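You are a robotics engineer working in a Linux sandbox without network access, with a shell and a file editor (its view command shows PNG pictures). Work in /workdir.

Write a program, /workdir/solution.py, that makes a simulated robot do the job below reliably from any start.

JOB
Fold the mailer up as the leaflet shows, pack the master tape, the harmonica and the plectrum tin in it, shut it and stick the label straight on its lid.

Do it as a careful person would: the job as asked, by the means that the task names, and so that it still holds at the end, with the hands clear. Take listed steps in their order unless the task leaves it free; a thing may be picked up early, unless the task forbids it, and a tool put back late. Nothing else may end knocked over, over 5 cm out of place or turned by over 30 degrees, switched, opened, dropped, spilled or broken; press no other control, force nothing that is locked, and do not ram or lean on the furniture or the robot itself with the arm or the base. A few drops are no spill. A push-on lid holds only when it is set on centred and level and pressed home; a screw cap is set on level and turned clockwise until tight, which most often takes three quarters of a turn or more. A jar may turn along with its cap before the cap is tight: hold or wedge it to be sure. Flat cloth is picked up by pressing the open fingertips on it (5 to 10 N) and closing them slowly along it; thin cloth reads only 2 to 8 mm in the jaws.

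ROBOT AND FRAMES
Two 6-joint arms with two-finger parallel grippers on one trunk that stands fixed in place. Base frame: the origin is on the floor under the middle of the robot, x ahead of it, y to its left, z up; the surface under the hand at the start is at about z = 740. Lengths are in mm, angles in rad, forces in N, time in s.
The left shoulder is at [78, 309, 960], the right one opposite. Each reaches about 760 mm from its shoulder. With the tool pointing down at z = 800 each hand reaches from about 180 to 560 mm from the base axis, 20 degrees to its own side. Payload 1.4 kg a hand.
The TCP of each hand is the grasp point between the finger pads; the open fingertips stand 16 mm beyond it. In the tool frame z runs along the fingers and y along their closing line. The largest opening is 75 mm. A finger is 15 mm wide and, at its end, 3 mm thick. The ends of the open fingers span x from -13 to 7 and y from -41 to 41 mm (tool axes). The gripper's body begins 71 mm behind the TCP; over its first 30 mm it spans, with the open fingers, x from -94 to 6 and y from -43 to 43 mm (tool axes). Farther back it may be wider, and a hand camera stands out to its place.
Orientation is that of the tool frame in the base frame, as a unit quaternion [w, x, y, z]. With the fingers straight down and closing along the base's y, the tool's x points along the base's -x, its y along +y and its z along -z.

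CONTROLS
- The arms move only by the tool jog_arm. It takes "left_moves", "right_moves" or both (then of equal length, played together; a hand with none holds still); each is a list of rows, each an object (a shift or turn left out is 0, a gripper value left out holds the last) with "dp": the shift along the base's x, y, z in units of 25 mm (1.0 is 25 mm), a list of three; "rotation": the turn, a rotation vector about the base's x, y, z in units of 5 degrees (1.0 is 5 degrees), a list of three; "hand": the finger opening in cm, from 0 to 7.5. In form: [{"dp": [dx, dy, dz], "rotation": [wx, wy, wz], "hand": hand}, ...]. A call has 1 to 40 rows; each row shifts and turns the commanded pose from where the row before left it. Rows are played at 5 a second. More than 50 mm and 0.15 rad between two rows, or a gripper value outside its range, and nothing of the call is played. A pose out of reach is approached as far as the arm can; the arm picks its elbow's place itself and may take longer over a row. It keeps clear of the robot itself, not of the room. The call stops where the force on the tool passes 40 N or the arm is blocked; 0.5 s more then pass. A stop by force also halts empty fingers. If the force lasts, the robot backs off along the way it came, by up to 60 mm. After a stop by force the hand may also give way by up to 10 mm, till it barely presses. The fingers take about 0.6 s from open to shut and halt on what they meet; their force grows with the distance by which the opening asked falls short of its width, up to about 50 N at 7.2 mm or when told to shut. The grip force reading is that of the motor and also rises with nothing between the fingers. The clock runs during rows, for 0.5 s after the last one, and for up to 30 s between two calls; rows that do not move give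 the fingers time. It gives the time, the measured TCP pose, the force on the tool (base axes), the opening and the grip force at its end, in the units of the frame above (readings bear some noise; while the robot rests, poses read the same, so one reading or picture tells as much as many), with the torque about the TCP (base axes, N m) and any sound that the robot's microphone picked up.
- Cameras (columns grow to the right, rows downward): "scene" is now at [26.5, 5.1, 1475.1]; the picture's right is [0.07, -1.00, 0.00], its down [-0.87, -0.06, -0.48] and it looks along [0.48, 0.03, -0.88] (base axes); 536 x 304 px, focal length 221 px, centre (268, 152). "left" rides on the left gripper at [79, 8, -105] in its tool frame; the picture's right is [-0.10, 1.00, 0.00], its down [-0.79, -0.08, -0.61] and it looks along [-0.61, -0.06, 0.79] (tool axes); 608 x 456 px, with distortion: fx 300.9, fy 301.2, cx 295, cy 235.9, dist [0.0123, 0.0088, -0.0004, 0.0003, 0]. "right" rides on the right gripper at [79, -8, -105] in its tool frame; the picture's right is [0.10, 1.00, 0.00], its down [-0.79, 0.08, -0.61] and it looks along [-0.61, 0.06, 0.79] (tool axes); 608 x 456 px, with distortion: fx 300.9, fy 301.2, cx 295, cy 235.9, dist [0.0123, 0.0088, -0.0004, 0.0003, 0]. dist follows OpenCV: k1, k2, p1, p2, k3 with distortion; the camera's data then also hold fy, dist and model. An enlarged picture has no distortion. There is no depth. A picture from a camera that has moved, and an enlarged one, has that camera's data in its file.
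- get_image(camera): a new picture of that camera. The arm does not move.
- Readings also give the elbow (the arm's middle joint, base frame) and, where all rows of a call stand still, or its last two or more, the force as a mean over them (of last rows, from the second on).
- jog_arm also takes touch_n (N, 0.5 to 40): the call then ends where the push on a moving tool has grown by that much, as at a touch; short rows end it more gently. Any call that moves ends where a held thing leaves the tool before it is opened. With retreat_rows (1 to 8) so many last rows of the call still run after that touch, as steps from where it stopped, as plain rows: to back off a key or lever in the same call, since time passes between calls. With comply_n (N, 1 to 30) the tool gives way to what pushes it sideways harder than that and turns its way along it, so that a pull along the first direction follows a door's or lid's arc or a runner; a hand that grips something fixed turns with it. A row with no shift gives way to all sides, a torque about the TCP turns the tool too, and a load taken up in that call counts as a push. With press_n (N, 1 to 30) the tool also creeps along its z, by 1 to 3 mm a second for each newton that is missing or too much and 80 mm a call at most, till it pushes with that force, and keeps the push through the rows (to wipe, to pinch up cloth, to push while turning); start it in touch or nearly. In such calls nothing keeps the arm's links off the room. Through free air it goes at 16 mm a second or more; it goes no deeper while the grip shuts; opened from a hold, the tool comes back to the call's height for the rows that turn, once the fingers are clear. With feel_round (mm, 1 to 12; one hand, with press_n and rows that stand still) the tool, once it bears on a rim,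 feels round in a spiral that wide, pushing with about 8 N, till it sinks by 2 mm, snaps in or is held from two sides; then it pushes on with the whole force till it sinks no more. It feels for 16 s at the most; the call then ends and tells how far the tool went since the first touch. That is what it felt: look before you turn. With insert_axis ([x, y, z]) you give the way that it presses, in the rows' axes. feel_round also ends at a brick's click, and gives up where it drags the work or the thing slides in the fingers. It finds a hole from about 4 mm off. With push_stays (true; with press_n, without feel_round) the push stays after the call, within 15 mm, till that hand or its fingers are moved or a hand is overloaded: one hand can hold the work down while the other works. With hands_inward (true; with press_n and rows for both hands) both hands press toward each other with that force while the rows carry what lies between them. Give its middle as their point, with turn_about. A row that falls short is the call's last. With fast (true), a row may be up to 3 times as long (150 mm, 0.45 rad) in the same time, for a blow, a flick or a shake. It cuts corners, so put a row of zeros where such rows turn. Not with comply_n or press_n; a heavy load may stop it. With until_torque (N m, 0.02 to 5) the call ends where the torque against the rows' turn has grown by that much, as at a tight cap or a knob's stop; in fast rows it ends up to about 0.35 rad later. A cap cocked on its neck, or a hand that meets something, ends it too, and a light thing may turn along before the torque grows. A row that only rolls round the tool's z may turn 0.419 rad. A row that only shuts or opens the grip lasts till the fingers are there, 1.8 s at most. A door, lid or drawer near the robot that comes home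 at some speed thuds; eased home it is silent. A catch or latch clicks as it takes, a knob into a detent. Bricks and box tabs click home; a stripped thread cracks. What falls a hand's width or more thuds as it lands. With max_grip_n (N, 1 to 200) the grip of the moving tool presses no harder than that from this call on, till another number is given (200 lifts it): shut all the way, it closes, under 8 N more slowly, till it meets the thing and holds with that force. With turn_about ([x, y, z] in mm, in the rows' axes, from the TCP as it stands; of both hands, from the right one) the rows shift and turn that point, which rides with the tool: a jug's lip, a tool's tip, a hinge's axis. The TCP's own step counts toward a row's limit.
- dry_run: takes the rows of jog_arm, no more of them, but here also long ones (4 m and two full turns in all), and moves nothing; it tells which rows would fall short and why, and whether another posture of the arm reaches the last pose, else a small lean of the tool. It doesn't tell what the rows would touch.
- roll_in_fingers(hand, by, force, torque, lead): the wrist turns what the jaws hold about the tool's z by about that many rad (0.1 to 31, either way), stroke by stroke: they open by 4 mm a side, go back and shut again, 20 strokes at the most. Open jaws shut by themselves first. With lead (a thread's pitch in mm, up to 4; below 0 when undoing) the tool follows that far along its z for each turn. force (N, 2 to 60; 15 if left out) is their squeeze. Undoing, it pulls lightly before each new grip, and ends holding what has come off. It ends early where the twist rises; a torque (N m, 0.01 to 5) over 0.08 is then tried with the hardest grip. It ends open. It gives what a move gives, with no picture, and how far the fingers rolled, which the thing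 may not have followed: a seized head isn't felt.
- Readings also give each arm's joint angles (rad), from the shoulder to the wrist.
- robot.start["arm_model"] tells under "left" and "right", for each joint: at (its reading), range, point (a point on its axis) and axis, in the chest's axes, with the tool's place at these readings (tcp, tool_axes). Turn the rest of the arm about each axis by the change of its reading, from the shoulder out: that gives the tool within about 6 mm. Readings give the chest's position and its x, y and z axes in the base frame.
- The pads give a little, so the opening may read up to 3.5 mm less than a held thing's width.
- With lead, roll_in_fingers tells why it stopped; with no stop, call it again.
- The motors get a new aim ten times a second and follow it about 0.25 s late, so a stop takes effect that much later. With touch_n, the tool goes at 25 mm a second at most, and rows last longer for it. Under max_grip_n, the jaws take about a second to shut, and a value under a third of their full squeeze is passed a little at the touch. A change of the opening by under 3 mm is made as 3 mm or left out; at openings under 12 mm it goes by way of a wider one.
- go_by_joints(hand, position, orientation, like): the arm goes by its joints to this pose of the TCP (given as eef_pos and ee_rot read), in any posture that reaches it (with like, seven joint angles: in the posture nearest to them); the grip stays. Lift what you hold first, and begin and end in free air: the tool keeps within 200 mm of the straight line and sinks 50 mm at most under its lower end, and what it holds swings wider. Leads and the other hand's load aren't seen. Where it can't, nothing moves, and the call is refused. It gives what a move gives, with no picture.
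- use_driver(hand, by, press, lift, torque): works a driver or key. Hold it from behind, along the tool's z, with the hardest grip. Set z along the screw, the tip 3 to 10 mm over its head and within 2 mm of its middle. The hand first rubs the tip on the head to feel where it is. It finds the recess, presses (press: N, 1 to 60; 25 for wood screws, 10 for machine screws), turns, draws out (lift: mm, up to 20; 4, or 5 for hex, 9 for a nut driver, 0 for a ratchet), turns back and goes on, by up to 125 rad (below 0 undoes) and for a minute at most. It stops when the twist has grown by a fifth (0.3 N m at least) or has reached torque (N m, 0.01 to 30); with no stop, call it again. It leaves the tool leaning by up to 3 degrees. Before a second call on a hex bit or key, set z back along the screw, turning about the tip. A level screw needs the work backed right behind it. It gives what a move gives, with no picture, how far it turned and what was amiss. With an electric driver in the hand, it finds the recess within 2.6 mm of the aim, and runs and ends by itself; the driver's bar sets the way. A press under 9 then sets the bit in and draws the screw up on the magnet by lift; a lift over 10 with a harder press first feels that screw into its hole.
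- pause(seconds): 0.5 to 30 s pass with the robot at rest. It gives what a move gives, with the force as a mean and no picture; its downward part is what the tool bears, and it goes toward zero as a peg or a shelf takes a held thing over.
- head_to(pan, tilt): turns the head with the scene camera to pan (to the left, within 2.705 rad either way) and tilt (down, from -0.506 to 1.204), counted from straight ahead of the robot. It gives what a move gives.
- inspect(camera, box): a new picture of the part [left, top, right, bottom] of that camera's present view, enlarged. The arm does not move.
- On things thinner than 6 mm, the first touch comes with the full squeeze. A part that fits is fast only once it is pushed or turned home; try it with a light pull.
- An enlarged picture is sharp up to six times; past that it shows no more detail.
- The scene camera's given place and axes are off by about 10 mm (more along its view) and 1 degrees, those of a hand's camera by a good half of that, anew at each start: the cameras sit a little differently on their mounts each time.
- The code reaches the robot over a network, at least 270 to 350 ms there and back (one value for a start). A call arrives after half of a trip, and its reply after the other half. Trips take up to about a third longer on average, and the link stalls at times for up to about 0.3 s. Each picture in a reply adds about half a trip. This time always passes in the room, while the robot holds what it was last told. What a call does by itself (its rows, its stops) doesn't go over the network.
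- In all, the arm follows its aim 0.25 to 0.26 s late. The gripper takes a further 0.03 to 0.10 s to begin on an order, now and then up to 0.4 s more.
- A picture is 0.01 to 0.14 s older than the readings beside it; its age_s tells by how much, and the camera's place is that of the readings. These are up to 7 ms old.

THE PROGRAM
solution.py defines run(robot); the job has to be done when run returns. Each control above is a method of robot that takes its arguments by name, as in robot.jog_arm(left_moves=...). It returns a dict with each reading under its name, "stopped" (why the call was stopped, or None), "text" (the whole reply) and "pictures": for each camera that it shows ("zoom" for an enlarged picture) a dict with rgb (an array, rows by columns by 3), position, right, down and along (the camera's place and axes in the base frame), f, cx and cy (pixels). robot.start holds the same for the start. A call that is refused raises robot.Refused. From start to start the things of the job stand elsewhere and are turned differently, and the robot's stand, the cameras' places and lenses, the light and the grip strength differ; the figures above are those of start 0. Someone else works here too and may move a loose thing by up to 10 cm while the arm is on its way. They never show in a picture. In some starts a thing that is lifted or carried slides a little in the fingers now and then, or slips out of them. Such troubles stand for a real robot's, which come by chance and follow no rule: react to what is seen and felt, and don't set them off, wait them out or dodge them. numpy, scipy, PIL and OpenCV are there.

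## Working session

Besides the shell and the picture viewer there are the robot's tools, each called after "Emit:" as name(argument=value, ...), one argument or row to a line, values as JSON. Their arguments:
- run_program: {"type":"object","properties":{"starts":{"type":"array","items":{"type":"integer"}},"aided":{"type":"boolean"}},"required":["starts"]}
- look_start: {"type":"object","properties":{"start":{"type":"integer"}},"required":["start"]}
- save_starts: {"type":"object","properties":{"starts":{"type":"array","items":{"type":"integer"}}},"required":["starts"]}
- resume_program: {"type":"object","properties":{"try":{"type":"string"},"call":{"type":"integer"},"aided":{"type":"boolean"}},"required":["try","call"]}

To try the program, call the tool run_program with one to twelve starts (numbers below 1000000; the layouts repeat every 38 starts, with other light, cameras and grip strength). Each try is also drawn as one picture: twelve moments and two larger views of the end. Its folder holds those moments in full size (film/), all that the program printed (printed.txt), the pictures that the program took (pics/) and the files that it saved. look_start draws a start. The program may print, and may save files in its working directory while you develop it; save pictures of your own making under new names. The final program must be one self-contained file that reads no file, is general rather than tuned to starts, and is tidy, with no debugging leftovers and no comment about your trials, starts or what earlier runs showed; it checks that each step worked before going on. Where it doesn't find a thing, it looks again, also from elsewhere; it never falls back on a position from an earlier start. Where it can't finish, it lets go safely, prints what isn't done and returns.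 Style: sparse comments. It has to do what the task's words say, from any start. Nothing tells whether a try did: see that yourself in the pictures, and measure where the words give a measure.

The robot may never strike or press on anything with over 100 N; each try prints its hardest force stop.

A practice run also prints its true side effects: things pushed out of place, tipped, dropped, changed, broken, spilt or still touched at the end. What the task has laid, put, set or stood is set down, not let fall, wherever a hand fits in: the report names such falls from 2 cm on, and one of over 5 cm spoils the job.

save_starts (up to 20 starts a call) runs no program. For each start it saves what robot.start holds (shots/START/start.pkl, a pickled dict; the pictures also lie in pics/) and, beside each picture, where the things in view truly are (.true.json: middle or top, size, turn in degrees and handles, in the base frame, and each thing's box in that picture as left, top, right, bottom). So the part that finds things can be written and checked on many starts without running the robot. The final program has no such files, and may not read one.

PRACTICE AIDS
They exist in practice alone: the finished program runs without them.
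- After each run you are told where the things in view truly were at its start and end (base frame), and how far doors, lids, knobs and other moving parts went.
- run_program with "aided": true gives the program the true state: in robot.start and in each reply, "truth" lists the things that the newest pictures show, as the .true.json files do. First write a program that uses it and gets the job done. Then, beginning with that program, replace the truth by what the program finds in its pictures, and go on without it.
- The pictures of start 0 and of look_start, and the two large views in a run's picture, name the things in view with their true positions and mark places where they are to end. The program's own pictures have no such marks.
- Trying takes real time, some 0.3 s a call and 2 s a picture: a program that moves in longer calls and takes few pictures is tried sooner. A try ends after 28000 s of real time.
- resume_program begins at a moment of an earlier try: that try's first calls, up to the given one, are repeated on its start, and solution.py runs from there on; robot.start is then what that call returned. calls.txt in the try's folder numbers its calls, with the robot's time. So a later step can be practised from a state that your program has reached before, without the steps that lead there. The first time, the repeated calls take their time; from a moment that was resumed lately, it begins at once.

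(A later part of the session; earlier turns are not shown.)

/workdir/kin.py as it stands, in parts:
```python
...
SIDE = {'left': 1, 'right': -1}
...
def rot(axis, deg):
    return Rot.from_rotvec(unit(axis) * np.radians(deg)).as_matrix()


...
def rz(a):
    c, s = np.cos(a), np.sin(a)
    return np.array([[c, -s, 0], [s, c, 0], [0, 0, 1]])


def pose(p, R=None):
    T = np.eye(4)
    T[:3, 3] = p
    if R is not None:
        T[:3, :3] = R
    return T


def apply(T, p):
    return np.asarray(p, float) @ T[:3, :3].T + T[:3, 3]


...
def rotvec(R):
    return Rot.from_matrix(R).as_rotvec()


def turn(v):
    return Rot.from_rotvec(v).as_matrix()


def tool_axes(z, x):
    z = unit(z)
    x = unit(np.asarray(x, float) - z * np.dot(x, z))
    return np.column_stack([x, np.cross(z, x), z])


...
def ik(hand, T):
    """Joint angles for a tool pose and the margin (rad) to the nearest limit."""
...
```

```bash
cd /workdir; d=$(ls -d runs/* | tail -1); echo $d; cut -c1-400 $d/printed.txt; ls $d/pics
```

```text
runs/005_start0
/workdir/runs/005_start0 ['.link', 'solution.py', 'printed.txt', 'pics']
real 3.29457426071167
time: 3.7
left_eef_pos: [380.8, 60.5, 903.9]
left_ee_rot: [0.007, 0.007, 1.0, -0.009]
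left_wrist_force: [-3.3, 0.5, -0.8]
left_ft_torque: [0.05, -0.01, -0.06]
left_opening: 75.1
left_grip_force: 0.0
left_joint angles: [0.579, 0.653, 0.0, 1.257, 1.21, 1.562, 0.565]
left_elbow: [211.1, 200.9, 1169.8]
right_eef_pos: [371.7, -202.3, 948.9]
right_ee_rot: [0.0, -0.695, 0.719, 0.005]
right_wrist_force: [-1.9, -0.9, -1.5]
right_ft_torque: [-0.01, 0.06, -0.02]
right_opening: 75.1
right_grip_force: 0.0
right_joint angles: [0.421, 0.283, 0.0, 1.625, 1.237, 1.562, -1.114]
right_elbow: [145.2, -262.1, 1214.0]
left joints allow a turn about the tool's z of: [2.793, -1.396]
right joints allow a turn about the tool's z of: [3.316, -0.873]
chest position: [0.2, 0.1, 960.0]
chest axes: [[1.0, 0.0, 0.0], [0.0, 1.0, 0.0], [0.0, 0.0, 1.0]]
head pan, tilt: [0.07, 1.066]
dict_keys(['stopped', 'text', 'time', 'left_eef_pos', 'left_ee_rot', 'left_wrist_force', 'left_ft_torque', 'left_opening', 'left_grip_force', 'left_joint angles', 'left_elbow', 'right_eef_pos', 'right_ee_rot', 'right_wrist_force', 'right_ft_torque', 'right_opening', 'right_grip_force', 'right_joint angles', 'right_elbow', "left joints allow a turn about the tool's z of", "right joints allow a turn
real 1.4069828987121582 5.2 [378.7, 60.4, 905.1] [372.4, -201.5, 948.8]
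real 1.6530141830444336 6.6 [378.8, 60.3, 905.1] [372.6, -201.4, 948.9]
real 1.258622169494629 8.1 [378.9, 60.1, 905.1] [372.7, -201.3, 949.0]
real 1.3043599128723145 9.5 [379.1, 60.8, 906.8] [372.8, -201.3, 949.0]
real 1.3700129985809326 11.0 [378.6, 60.5, 908.6] [372.9, -201.2, 949.1]
real 1.4645583629608154 12.4 [378.8, 61.1, 910.0] [373.2, -201.0, 949.1]
real 7.599572420120239 time: 23.3
left_eef_pos: [379.2, 60.8, 910.4]
left_ee_rot: [0.002, 0.001, 1.0, -0.004]
left_wrist_force: [-3.4, 2.4, -0.5]
left_mean force: [-2.69, 1.87, -0.81]
left_ft_torque: [-0.01, -0.06, 0.02]
left_opening: 75.1
left_grip_force: 0.0
left_joint angles: [0.581, 0.658, 0.0, 1.223, 1.251, 1.564, 0.579]
left_elbow: [212.0, 199.8, 1168.9]
right_eef_pos: [373.7, -200.7, 949.6]
right_ee_rot: [0.002, -0.702, 0.712, 0.003]
right_wrist_force: [-1.6, -0.7, -1.0]
right_mean force: [-1.74, -0.86, -0.6]
right_ft_torque: [0.02, 0.04, -0.04]
right_opening: 75.1
right_grip_force: 0.0
right_joint angles: [0.424, 0.284, 0.0, 1.62, 1.237, 1.564, -1.134]
right_elbow: [146.0, -260.9, 1212.8]
chest position: [0.2, 0.1, 960.0]
chest axes: [[1.0, 0.0, 0.0], [0.0, 1.0, 0.0], [0.0, 0.0, 1.0]]
head pan, tilt: [0.07, 1.066]
real 1.3244361877441406 taken dict_keys(['stopped', 'text', 'taken', 'truth', 'pictures'])
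['mailer', 'master tape', 'mailer inside', 'harmonica', 'plectrum tin', 'label', 'mailer front wall', 'mailer left front ear', 'mailer left outer wall', 'mailer right front ear', 'mailer back wall', 'mailer right outer wall', 'mailer left wall top', 'mailer right inner wall', 'mailer left back ear', 'mailer right back ear']
real 0.4884316921234131 left hand would fall short: row 1 (row 1: joint 4 at its end (1 is at the shoulder); short by 182.0 mm and 0.0 rad; no clear posture reaches the last pose from here)
real 1.14382004737854 time: 25.6
left_eef_pos: [379.2, 60.7, 910.7]
left_ee_rot: [0.002, 0.001, 1.0, -0.004]
left_wrist_force: [-1.8, 0.2, -0.6]
left_ft_torque: [-0.01, -0.02, -0.02]
left_opening: 75.1
left_grip_force: 0.0
left_joint angles: [0.581, 0.658, 0.0, 1.223, 1.251, 1.566, 0.579]
left_elbow: [212.0, 199.8, 1168.9]
right_eef_pos: [373.9, -200.6, 949.7]
right_ee_rot: [0.002, -0.702, 0.712, 0.003]
right_wrist_force: [-1.8, -0.4, 0.1]
right_ft_torque: [0.03, 0.03, -0.06]
right_opening: 75.1
right_grip_force: 0.0
right_joint angles: [0.424, 0.284, 0.0, 1.618, 1.237, 1.564, -1.134]
right_elbow: [146.0, -260.9, 1212.8]
chest position: [0.2, 0.1, 960.0]
chest axes: [[1.0, 0.0, 0.0], [0.0, 1.0, 0.0], [0.0, 0.0, 1.0]]
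head pan, tilt: [-0.002, 1.1] dict_keys([])
000_left.json
000_left.png
000_right.json
000_right.png
000_scene.json
000_scene.png
012_left.json
012_left.png
```

```bash
cd /workdir; cat > dev.py <<'EOF'
import pickle, time, os
from kin import *
np.set_printoptions(precision=1, suppress=True, linewidth=200)
HANDS = ('left', 'right')

def log(*a):
    with open('log.txt', 'a') as f: print(*a, file=f)

def meas(r, h):
    w = r[h + '_ee_rot']
    return pose(r[h + '_eef_pos'], Rot.from_quat([*w[1:], w[0]]).as_matrix())

def between(A, B, t):
    return pose(A[:3, 3] + t * (B[:3, 3] - A[:3, 3]), turn(t * rotvec(B[:3, :3] @ A[:3, :3].T)) @ A[:3, :3])

class Bot:
    def __init__(self, robot):
        self.robot = robot; self.r = robot.start; self.rec = []
        self.cmd = {h: meas(self.r, h) for h in HANDS}
        self.truth = {t['name']: t for t in self.r.get('truth', [])}
    def at(self, h): return meas(self.r, h)
    def q(self, h): return np.delete(self.r[h + '_joint angles'], 2)
    def force(self, h): return np.array(self.r.get(h + '_mean force', self.r[h + '_wrist_force']))
    def note(self, kind, r, **k):
        self.rec.append(dict(kind=kind, r={a: b for a, b in r.items() if a != 'pictures'}, state={a: b for a, b in self.r.items() if a != 'pictures'}, cmd={h: self.cmd[h].copy() for h in HANDS}, **k))
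        for t in r.get('truth', []): self.truth[t['name']] = t
    def save(self): pickle.dump(self.rec, open('rec.pkl', 'wb'))
    def go(self, left=None, right=None, v=30, w=7, gl=None, gr=None, wait=0, **k):
        paths = {h: ([p] if isinstance(p, np.ndarray) else list(p)) for h, p in (('left', left), ('right', right)) if p is not None}
        grip = {'left': gl, 'right': gr}
        for h in HANDS:
            if grip[h] is not None and h not in paths: paths[h] = [self.cmd[h]]
        n = max(len(p) for p in paths.values())
        rows = {h: [] for h in paths}
        for i in range(n):
            goal = {h: p[min(i, len(p) - 1)] for h, p in paths.items()}
            m = max(1, *[int(np.ceil(max(np.linalg.norm(goal[h][:3, 3] - self.cmd[h][:3, 3]) / v, np.degrees(np.linalg.norm(rotvec(goal[h][:3, :3] @ self.cmd[h][:3, :3].T))) / w) - 1e-6)) for h in paths])
            for h in paths:
                A, B = self.cmd[h], goal[h]
                row = dict(dp=((B[:3, 3] - A[:3, 3]) / m / 25).tolist(), rotation=(np.degrees(rotvec(B[:3, :3] @ A[:3, :3].T)) / m / 5).tolist())
                if grip[h] is not None: row['hand'] = grip[h] / 10
                rows[h] += [row] * m
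                self.cmd[h] = B.copy()
        for h in rows: rows[h] += [{}] * wait
        total = len(next(iter(rows.values())))
        for a in range(0, total, 40):
            self.r = self.robot.jog_arm(**{h + '_moves': rows[h][a:a + 40] for h in rows}, **k)
            self.note('go', self.r)
            if self.r['stopped']:
                log('STOPPED', self.r['stopped'])
                for h in rows: self.cmd[h] = self.at(h)
                break
        return self.r
    def show(self, h, tag=''):
        A, C = self.at(h), self.cmd[h]
        log(f"{tag} t={self.r['time']} {h} at {A[:3,3]} err {A[:3,3]-C[:3,3]} rot {np.degrees(rotvec(A[:3,:3]@C[:3,:3].T))} dq {np.degrees(self.q(h)-ik(h,C)[0])} F {self.force(h)} open {self.r[h+'_opening']} gf {self.r[h+'_grip_force']}")
    def pic(self, cam, box=None, tag=''):
        r = self.robot.get_image(camera=cam) if box is None else self.robot.inspect(camera=cam, box=[float(b) for b in box])
        p = next(iter(r['pictures'].values()))
        self.note('pic', r, pic=p, cam=cam, tag=tag)
        return p
    def angles(self):
        return {n[7:]: t['now'] for n, t in self.truth.items() if 'now' in t}

def look_pose(target, dist, z, x):
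    """Tool pose whose camera looks at target from dist."""
    R = tool_axes(z, x)
    return pose(np.array(target) - R @ (np.array([79, 0, -105]) + dist * np.array([-.61, 0, .79])), R)
EOF
cat > solution.py <<'EOF'
import sys
sys.path.insert(0,'/workdir')
from dev import *
def run(robot):
    b=Bot(robot)
    b.pic('scene',[205,95,345,212],'blank')
    for y in (95,134,173):
        for x in (210,275):
            b.pic('scene',[x-10,y-3,x+75,y+44],'tile')
    b.pic('scene',[245,45,365,100],'leaflet')
    rng=np.random.default_rng(0)
    for h in HANDS:
        s=SIDE[h]; home=b.cmd[h].copy()
        k=0
        while k<14:
            roll=rng.uniform(-90,90); tx=rng.uniform(-45,45); ty=rng.uniform(-40,15)
            R=rot([1,0,0],tx)@rot([0,1,0],ty)@rot([0,0,1],roll)@tool_axes([0,0,-1],[-1,0,0])
            T=look_pose(np.array([420,20,741])+rng.uniform(-40,40,3)*[1,1,0],rng.uniform(200,330),R[:,2],R[:,0])
            if ik(h,T)[1]<.12 or T[2,3]<810 or (R@[-.61,0,.79])[2]>-.65 or apply(T,[-94,0,-71])[2]<830: continue
            if min(ik(h,between(b.cmd[h],T,t))[1] for t in np.linspace(0,1,9))<.03: continue
            if apply(T,[-94,0,-150])[0]>560: continue
            k+=1
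            b.go(**{h:T},wait=2,**{'g'+h[0]:[75,0,30][k%3]}); b.show(h)
            b.pic(h,tag='cal')
        b.go(**{h:home}); b.show(h,'home')
    b.save()
EOF
```

```text
(no output)
```

Emit:
run_program(
  starts=[0,15],
  aided=true,
)

```text
start 0: the program ran to its end; ended at 124 s after 66 calls; force stops 0; side effects: none; picture: runs/006_start0/film.png
truly, at the start (base frame, mm): mailer middle [412.0, 32.0, 741.0], turned -125.0 degrees; master tape middle [385.0, -328.0, 752.0], turned -75.0 degrees; mailer inside top [415.0, 30.0, 743.0], turned -125.0 degrees; harmonica middle [478.0, -308.0, 753.0], turned -82.0 degrees; plectrum tin middle [563.0, -289.0, 752.0], turned -72.0 degrees; label middle [466.0, 350.0, 815.0], turned -84.0 degrees; label feeder middle [504.0, 354.0, 777.0], turned -84.0 degrees; mailer left front ear middle [398.0, 171.0, 741.0], turned to -0.0 degrees (shut 90.0, open 0.0); purple post tray middle [470.0, -309.0, 746.0], turned -78.0 degrees; mailer left inner wall middle [524.0, 194.0, 741.0], turned to 0.0 degrees (shut 90.0, open 0.0); mailer left wall top middle [502.0, 162.0, 741.0], turned to 0.0 degrees (shut 90.0, open 0.0); mailer front wall middle [337.0, 85.0, 741.0], turned to 0.0 degrees (shut 90.0, open 0.0); mailer left outer wall middle [480.0, 130.0, 741.0], turned to -0.0 degrees (shut 90.0, open 0.0); mailer right inner wall middle [300.0, -129.0, 741.0], turned to 0.0 degrees (shut 90.0, open 0.0)
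truly, at the end (base frame, mm): mailer middle [412.0, 32.0, 741.0], turned -125.0 degrees; master tape middle [385.0, -328.0, 752.0], turned -75.0 degrees; mailer inside top [415.0, 30.0, 743.0], turned -125.0 degrees; harmonica middle [478.0, -308.0, 753.0], turned -82.0 degrees; plectrum tin middle [563.0, -289.0, 752.0], turned -72.0 degrees; label middle [466.0, 350.0, 815.0], turned -84.0 degrees; label feeder middle [504.0, 354.0, 777.0], turned -84.0 degrees; mailer left front ear middle [398.0, 171.0, 741.0], turned to -0.0 degrees (shut 90.0, open 0.0); purple post tray middle [470.0, -309.0, 746.0], turned -78.0 degrees; mailer left inner wall middle [524.0, 194.0, 741.0], turned to 0.0 degrees (shut 90.0, open 0.0); mailer left wall top middle [502.0, 162.0, 741.0], turned to 0.0 degrees (shut 90.0, open 0.0); mailer front wall middle [337.0, 85.0, 741.0], turned to 0.0 degrees (shut 90.0, open 0.0); mailer left outer wall middle [480.0, 130.0, 741.0], turned to -0.0 degrees (shut 90.0, open 0.0); mailer right inner wall middle [300.0, -129.0, 741.0], turned to 0.0 degrees (shut 90.0, open 0.0)
truly, parts that move: mailer left front ear turns from 90 (shut) to 0 (open) degrees: -0 at the start, -0 to -0 on the way, -0 at the end; mailer left inner wall turns from 90 (shut) to 0 (open) degrees: 0 at the start, 0 to 0 on the way, 0 at the end; mailer left wall top turns from 90 (shut) to 0 (open) degrees: 0 at the start, 0 to 0 on the way, 0 at the end; mailer front wall turns from 90 (shut) to 0 (open) degrees: 0 at the start, 0 to 0 on the way, 0 at the end; mailer left outer wall turns from 90 (shut) to 0 (open) degrees: -0 at the start, -0 to -0 on the way, -0 at the end; mailer right inner wall turns from 90 (shut) to 0 (open) degrees: 0 at the start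, 0 to 0 on the way, 0 at the end; mailer right front ear turns from 90 (shut) to 0 (open) degrees: -0 at the start, -0 to -0 on the way, -0 at the end; mailer back wall turns from 90 (shut) to 0 (open) degrees: -0 at the start, -0 to -0 on the way, -0 at the end

start 15: the program ran to its end; ended at 121 s after 66 calls; force stops 0; side effects: none; picture: runs/006_start15/film.png
truly, at the start (base frame, mm): mailer middle [398.0, 4.0, 741.0], turned -56.0 degrees; master tape middle [578.0, -448.0, 752.0], turned 90.0 degrees; mailer inside top [402.0, 6.0, 743.0], turned -56.0 degrees; harmonica middle [482.0, -443.0, 753.0], turned 83.0 degrees; plectrum tin middle [395.0, -439.0, 752.0], turned 93.0 degrees; label middle [469.0, 290.0, 815.0], turned -68.0 degrees; label feeder middle [504.0, 305.0, 777.0], turned -68.0 degrees; mailer left inner wall middle [290.0, 168.0, 741.0], turned to 0.0 degrees (shut 90.0, open 0.0); mailer left wall top middle [311.0, 136.0, 741.0], turned to 0.0 degrees (shut 90.0, open 0.0); mailer left back ear middle [416.0, 142.0, 741.0], turned to 0.0 degrees (shut 90.0, open 0.0); mailer left lid wing middle [496.0, 187.0, 741.0], turned to 0.0 degrees (shut 90.0, open 0.0); mailer left outer wall middle [332.0, 103.0, 741.0], turned to -0.0 degrees (shut 90.0, open 0.0); purple post tray middle [490.0, -444.0, 746.0], turned 87.0 degrees; mailer left front ear middle [265.0, 42.0, 741.0], turned to -0.0 degrees (shut 90.0, open 0.0); mailer back wall middle [475.0, 55.0, 741.0], turned to -0.0 degrees (shut 90.0, open 0.0); mailer lid middle [550.0, 105.0, 741.0], turned to -0.0 degrees (shut 90.0, open 0.0)
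truly, at the end (base frame, mm): mailer middle [398.0, 4.0, 741.0], turned -56.0 degrees; master tape middle [578.0, -448.0, 752.0], turned 90.0 degrees; mailer inside top [402.0, 6.0, 743.0], turned -56.0 degrees; harmonica middle [482.0, -443.0, 753.0], turned 83.0 degrees; plectrum tin middle [395.0, -439.0, 752.0], turned 93.0 degrees; label middle [469.0, 290.0, 815.0], turned -68.0 degrees; label feeder middle [504.0, 305.0, 777.0], turned -68.0 degrees; mailer left inner wall middle [290.0, 168.0, 741.0], turned to 0.0 degrees (shut 90.0, open 0.0); mailer left wall top middle [311.0, 136.0, 741.0], turned to 0.0 degrees (shut 90.0, open 0.0); mailer left back ear middle [416.0, 142.0, 741.0], turned to 0.0 degrees (shut 90.0, open 0.0); mailer left lid wing middle [496.0, 187.0, 741.0], turned to 0.0 degrees (shut 90.0, open 0.0); mailer left outer wall middle [332.0, 103.0, 741.0], turned to -0.0 degrees (shut 90.0, open 0.0); purple post tray middle [490.0, -444.0, 746.0], turned 87.0 degrees; mailer left front ear middle [265.0, 42.0, 741.0], turned to -0.0 degrees (shut 90.0, open 0.0); mailer back wall middle [475.0, 55.0, 741.0], turned to -0.0 degrees (shut 90.0, open 0.0); mailer lid middle [550.0, 105.0, 741.0], turned to -0.0 degrees (shut 90.0, open 0.0)
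truly, parts that move: mailer left inner wall turns from 90 (shut) to 0 (open) degrees: 0 at the start, 0 to 0 on the way, 0 at the end; mailer left wall top turns from 90 (shut) to 0 (open) degrees: 0 at the start, 0 to 0 on the way, 0 at the end; mailer left back ear turns from 90 (shut) to 0 (open) degrees: 0 at the start, 0 to 0 on the way, 0 at the end; mailer left lid wing turns from 90 (shut) to 0 (open) degrees: 0 at the start, 0 to 0 on the way, 0 at the end; mailer left outer wall turns from 90 (shut) to 0 (open) degrees: -0 at the start, -0 to -0 on the way, -0 at the end; mailer left front ear turns from 90 (shut) to 0 (open) degrees: -0 at the start, -0 to -0 on the way, -0 at the end; mailer back wall turns from 90 (shut) to 0 (open) degrees: -0 at the start, -0 to -0 on the way, -0 at the end; mailer lid turns from 90 (shut) to 0 (open) degrees: -0 at the start, -0 to -0 on the way, -0 at the end
```

```bash
cd /workdir; ls runs; d=$(ls -d runs/*start0 | tail -1); cut -c1-170 $d/log.txt | head -32
```

```text
002_start1
004_start0
005_start0
006_start0
006_start15
 t=7.9 left at [369.   76.8 918.2] err [-2.6 -1.9  3.2] rot [-1.1 -0.2  0.6] dq [ 0.1 -0.8  0.5 -0.2 -0.8  0.8] F [-1.9  2.3 -0.9] open 0.0 gf 35.5
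 t=10.9 left at [409.2  50.1 838.3] err [-2.9  0.9  4.4] rot [ 0.3 -0.5 -1. ] dq [ 0.4 -1.7  2.  -0.6  0.6 -0.6] F [-3.9  2.2 -0.5] open 30.0 gf 0.1
 t=15.1 left at [339.  101.9 886.4] err [-1.5  0.4 -5.4] rot [ 1.2  0.5 -0.8] dq [ 0.4  0.9 -0.6  0.8  1.1 -0.7] F [ 2.1 -0.3 -0.1] open 74.4 gf 0.1
 t=18.1 left at [340.7 -53.8 880. ] err [-2.   0.2  5.1] rot [-1.   0.1 -0.7] dq [-0.1 -1.1  0.8 -0.4 -0.8 -0.8] F [-2.3  1.7 -0.2] open 0.0 gf 38.3
 t=21.6 left at [314.7  11.  825.4] err [-1.7 -0.1 -8.2] rot [1.3 0.9 0.6] dq [ 0.5  1.5 -0.5  0.4  0.8  0.7] F [ 1.4 -1.5 -0.8] open 30.0 gf 0.3
 t=25.9 left at [381.5  55.6 875. ] err [-1.7  1.8  3.3] rot [-1.2 -0.   1.1] dq [-0.4 -1.4  1.3 -0.6 -0.8  0.7] F [-2.3  2.4 -0.1] open 74.4 gf 0.0
 t=29.2 left at [291.6  41.9 876.8] err [ 2.1  4.  -6.5] rot [ 1.3  0.7 -0.3] dq [-0.4  1.6 -0.6  0.5  0.6 -0.6] F [ 2.4 -1.9  0.1] open 0.0 gf 38.7
 t=32.4 left at [320.2 115.8 857. ] err [ 0.6  1.4 -3.6] rot [1.3 0.7 0.4] dq [ 0.2  0.7 -0.6  0.6  1.2  0.4] F [ 1.7 -0.3 -0.5] open 30.0 gf 0.0
 t=37.5 left at [324.9  87.8 848.3] err [ 1.3 -3.6  6. ] rot [-1.9 -0.1  0.9] dq [-0.4 -1.1 -0.7  0.5 -1.1  0.6] F [ 0.2 -0.1  1.4] open 74.7 gf 0.2
 t=43.8 left at [380.7  -2.7 844.3] err [-0.4  3.3 -9.3] rot [ 1.6  0.4 -0.4] dq [-0.1  1.3 -0.6  1.   0.9 -1.2] F [ 2.2 -0.9 -1. ] open 0.0 gf 38.2
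 t=48.4 left at [365.4  94.6 811.3] err [-0.8 -1.5 -3. ] rot [-0.3  1.4  0.5] dq [-0.1  1.1 -0.7  0.5 -0.9  0.5] F [ 1.8 -0.8 -0.8] open 30.0 gf 0.0
 t=52.6 left at [357.5 -26.6 859.3] err [-3.1  5.8 -8.1] rot [ 0.1  0.7 -0.6] dq [-0.5  0.   2.  -1.3 -0.7 -1.1] F [-0.5  0.9 -1.1] open 75.1 gf 0.1
 t=56.8 left at [303.3  96.6 880.5] err [-2.5  2.8  1. ] rot [ 0.7 -0.3  0.5] dq [ 0.  -0.9  0.9 -0.1  0.7  0.5] F [-2.8  0.7 -0.1] open 0.0 gf 34.8
 t=59.5 left at [302.1  72.7 857.5] err [-1.6  1.6 -2.1] rot [-0.2  1.2 -0.5] dq [-0.4  0.8 -0.3  0.7 -0.9 -0.8] F [ 2.4 -0.8 -0.2] open 30.0 gf 0.1
home t=63.4 left at [282.2 425.  952.7] err [ 0.5 -3.  -0.9] rot [-0.4 -0.7  1.5] dq [-0.  -0.5  0.7 -0.6 -0.8  1.5] F [-2.8 -0.9 -0.9] open 30.0 gf 0.1
 t=68.5 right at [364.2  22.3 854.4] err [-6.4 -6.7 -4.3] rot [-0.7  0.2 -0.1] dq [-0.2 -0.9  2.1 -0.4  0.4 -0.4] F [-1.9 -1.3  0.9] open 0.0 gf 34.4
 t=71.3 right at [386.3  38.6 864.7] err [-0.   0.2  4.2] rot [ 1.1 -0.4 -0.7] dq [-0.2 -1.4  1.7 -1.3 -0.6  0.6] F [-2.3 -1.7  0.3] open 30.0 gf 0.1
 t=76.7 right at [315.2 -51.4 823.9] err [-2.3 -2.1 -7.3] rot [-0.3  1.3 -0.8] dq [-0.4  1.1 -0.2  0.2 -1.   0.6] F [ 1.2  2.2 -0.6] open 74.4 gf 0.1
 t=81.2 right at [338.1  24.7 847.9] err [-0.2 -1.4 -8.7] rot [-1.3  0.4  1. ] dq [ 0.1  1.6 -0.8  0.5  0.6 -1. ] F [ 2.1  2.5 -0.3] open 0.0 gf 34.3
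 t=83.6 right at [390.2  31.6 835.5] err [2.4 2.6 8.7] rot [-0.1 -1.1  0.6] dq [ 0.3 -0.8 -1.   1.   0.7 -0.5] F [0.1 0.1 0.8] open 30.0 gf 0.1
 t=88.6 right at [372.6 -84.7 827.2] err [ 2.4  1.9 -5.8] rot [ 0.2  0.8 -1.1] dq [-0.2  1.5 -1.1 -0.2 -0.5  0.9] F [ 2.8  1.4 -0.7] open 75.1 gf 0.1
 t=94.0 right at [386.5  74.4 852.3] err [ 0.3 -1.4  5.4] rot [ 1.  -0.6  0.5] dq [-0.3 -1.6  1.7 -1.4 -0.5 -0.7] F [-2.6 -3.  -0.4] open 0.0 gf 34.5
 t=97.6 right at [348.8 -91.6 858. ] err [ 3.2 -1.   1.6] rot [-0.5 -1.  -0.8] dq [-0.2 -0.9  0.4 -0.9  0.8  0.8] F [-1.3  0.2  0.7] open 30.0 gf 0.0
 t=101.4 right at [341.1 -14.9 836.2] err [-0.9  0.3  3.5] rot [ 0.8 -0.1 -0.6] dq [-0.2 -1.   0.9 -0.5 -0.5  0.5] F [-3.  -2.5 -0. ] open 74.7 gf 0.0
 t=105.0 right at [358.1 -48.8 856. ] err [-1.8 -2.1 -6.9] rot [-1.2  0.8  0.9] dq [ 0.1  1.3 -0.7  1.   0.6 -0.8] F [ 2.8  1.1 -0.4] open 0.0 gf 36.6
 t=107.2 right at [342.9 -48.9 861.5] err [-1.1 -1.8 -6.9] rot [-1.3  0.6  0.7] dq [ 0.1  1.4 -0.8  1.   0.8 -0.8] F [ 2.3  1.  -0.6] open 30.0 gf 0.1
 t=109.6 right at [364.8 -13.5 834.8] err [-4.7 -2.9  3.1] rot [0.4 0.5 0.4] dq [-0.2 -0.9  1.   0.4 -0.7 -0.6] F [-2.1 -1.   0.4] open 75.1 gf 0.0
 t=113.6 right at [303.7 -31.1 869.2] err [ 2.   3.7 -5.9] rot [ 0.6  0.8 -1. ] dq [-0.4  1.5 -1.  -0.2 -0.9  0.5] F [ 2.   2.3 -0.4] open 0.0 gf 38.9
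 t=118.4 right at [402.4  41.9 863.3] err [-2.9 -1.  -8.5] rot [-1.2  0.4  0.8] dq [ 0.3  1.1 -0.3  0.6  0.7 -0.9] F [ 2.4  1.6 -0.1] open 30.0 gf 0.0
home t=123.6 right at [ 236.3 -483.5  967.5] err [-0.5  7.8 -6.4] rot [ 1.4  0.6 -2.5] dq [ 0.4  0.3  1.3 -0.3 -0.7  2.8] F [-0.2 -0.2 -1.3] open 30.0 gf 0.1
```

```bash
cd /workdir; cat > mont.py <<'EOF'
import sys,pickle
from PIL import Image, ImageDraw
def montage(ims,cols,w,out,labels=None):
    h=max(int(w*i.height/i.width) for i in ims)
    M=Image.new('RGB',(cols*w,h*((len(ims)+cols-1)//cols)))
    for k,i in enumerate(ims):
        j=i.resize((w,int(w*i.height/i.width)),Image.LANCZOS)
        if labels: ImageDraw.Draw(j).text((3,3),str(labels[k]),fill='yellow')
        M.paste(j,((k%cols)*w,(k//cols)*h))
    M.save(out)
if __name__=='__main__':
    import glob
    d=sorted(glob.glob(f'runs/{sys.argv[1]}*'))[-1]
    fs=sorted(f for f in glob.glob(d+'/pics/*.png') if '/000_' not in f)
    cols=int(sys.argv[2]); w=int(sys.argv[3])
    if len(sys.argv)>4:
        sel=eval(f'list(range({len(fs)}))[{sys.argv[4]}]') if ':' in sys.argv[4] else [int(x) for x in sys.argv[4].split(',')]
    else: sel=list(range(len(fs)))
    montage([Image.open(fs[i]) for i in sel],cols,w,'view/a.png',[f'{i} '+fs[i].split('/')[-1][:-4] for i in sel]); print(d,len(fs))
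EOF
python3 mont.py 006_start0 3 536 7,8,9,10,11,12,22,23,24
```

```text
runs/006_start0 36
```

View /workdir/view/a.png

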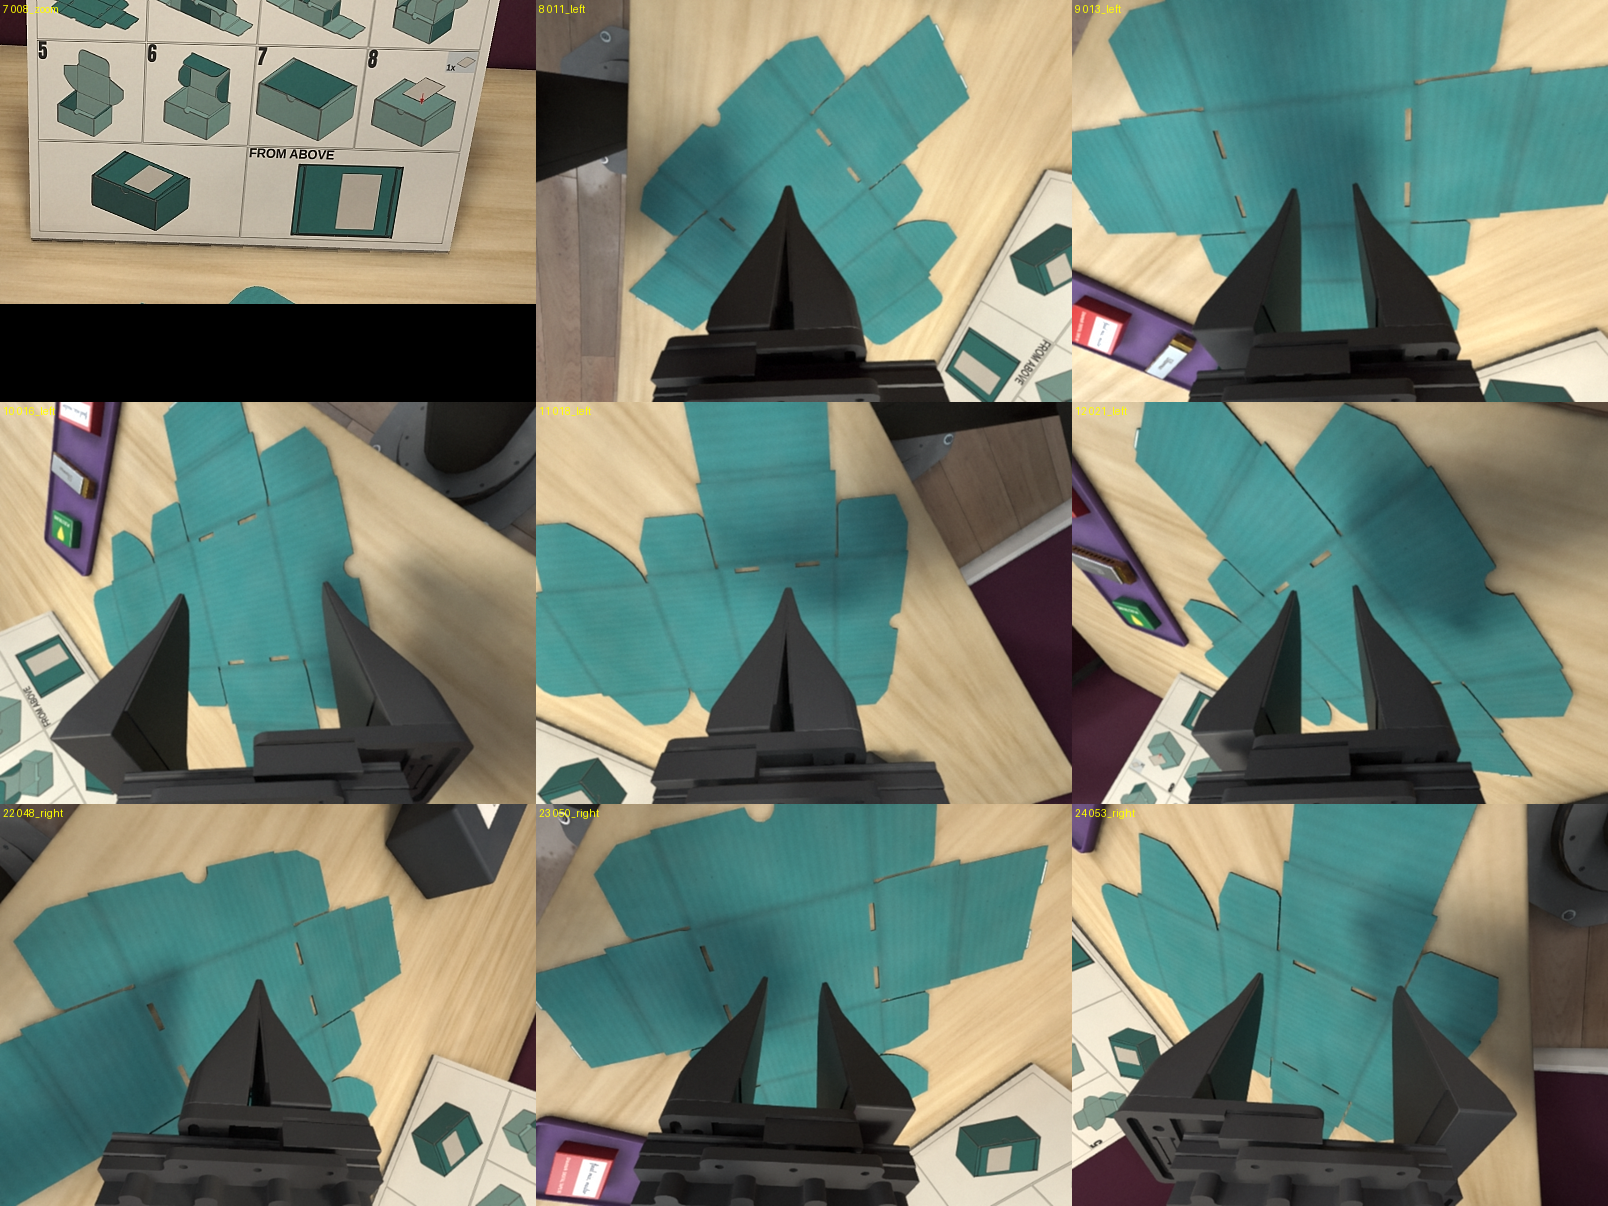

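```bash
cd /workdir; cat > rect.py <<'EOF'
import pickle,cv2,numpy as np
from kin import *
from scipy.optimize import least_squares
rec=pickle.load(open('runs/006_start0/rec.pkl','rb'))
pics=[r['pic'] for r in rec if r['kind']=='pic' and r['tag']=='tile']
M=pose([412.3,32.1,740],rz(np.radians(-125)))
S=3
X,Y=np.meshgrid(np.arange(-250,250,1/S),np.arange(320,-150,-1/S))
def rect(d=np.zeros(6)):
    P=apply(M@pose(d[:3],turn(d[3:])),np.stack([X,Y,0*X+1.5],-1))
    out=np.zeros(X.shape+(3,),np.uint8)
    for p in pics:
        c=(P-p['position'])@np.array([p['right'],p['down'],p['along']]).T
        u=(c[...,0]/c[...,2]*p['f']+p['cx']-.5).astype('f4');v=(c[...,1]/c[...,2]*p['f']+p['cy']-.5).astype('f4')
        im=cv2.remap(p['rgb'],u,v,cv2.INTER_CUBIC)
        ok=(u>2)&(u<533)&(v>2)&(v<301)
        out[ok]=im[ok]
    return out
if __name__=='__main__':
    o=rect()
    for x in range(-250,250,50): cv2.line(o,((x+250)*S,0),((x+250)*S,o.shape[0]),(255,0,0),1); cv2.putText(o,str(x),((x+250)*S+2,15),0,.5,(0,0,0))
    for y in range(-150,320,50): cv2.line(o,(0,(320-y)*S),(o.shape[1],(320-y)*S),(255,0,0),1); cv2.putText(o,str(y),(2,(320-y)*S-2),0,.5,(0,0,0))
    cv2.imwrite('view/a.png',o[...,::-1])
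EOF
python3 rect.py
```

```text
(no output)
```

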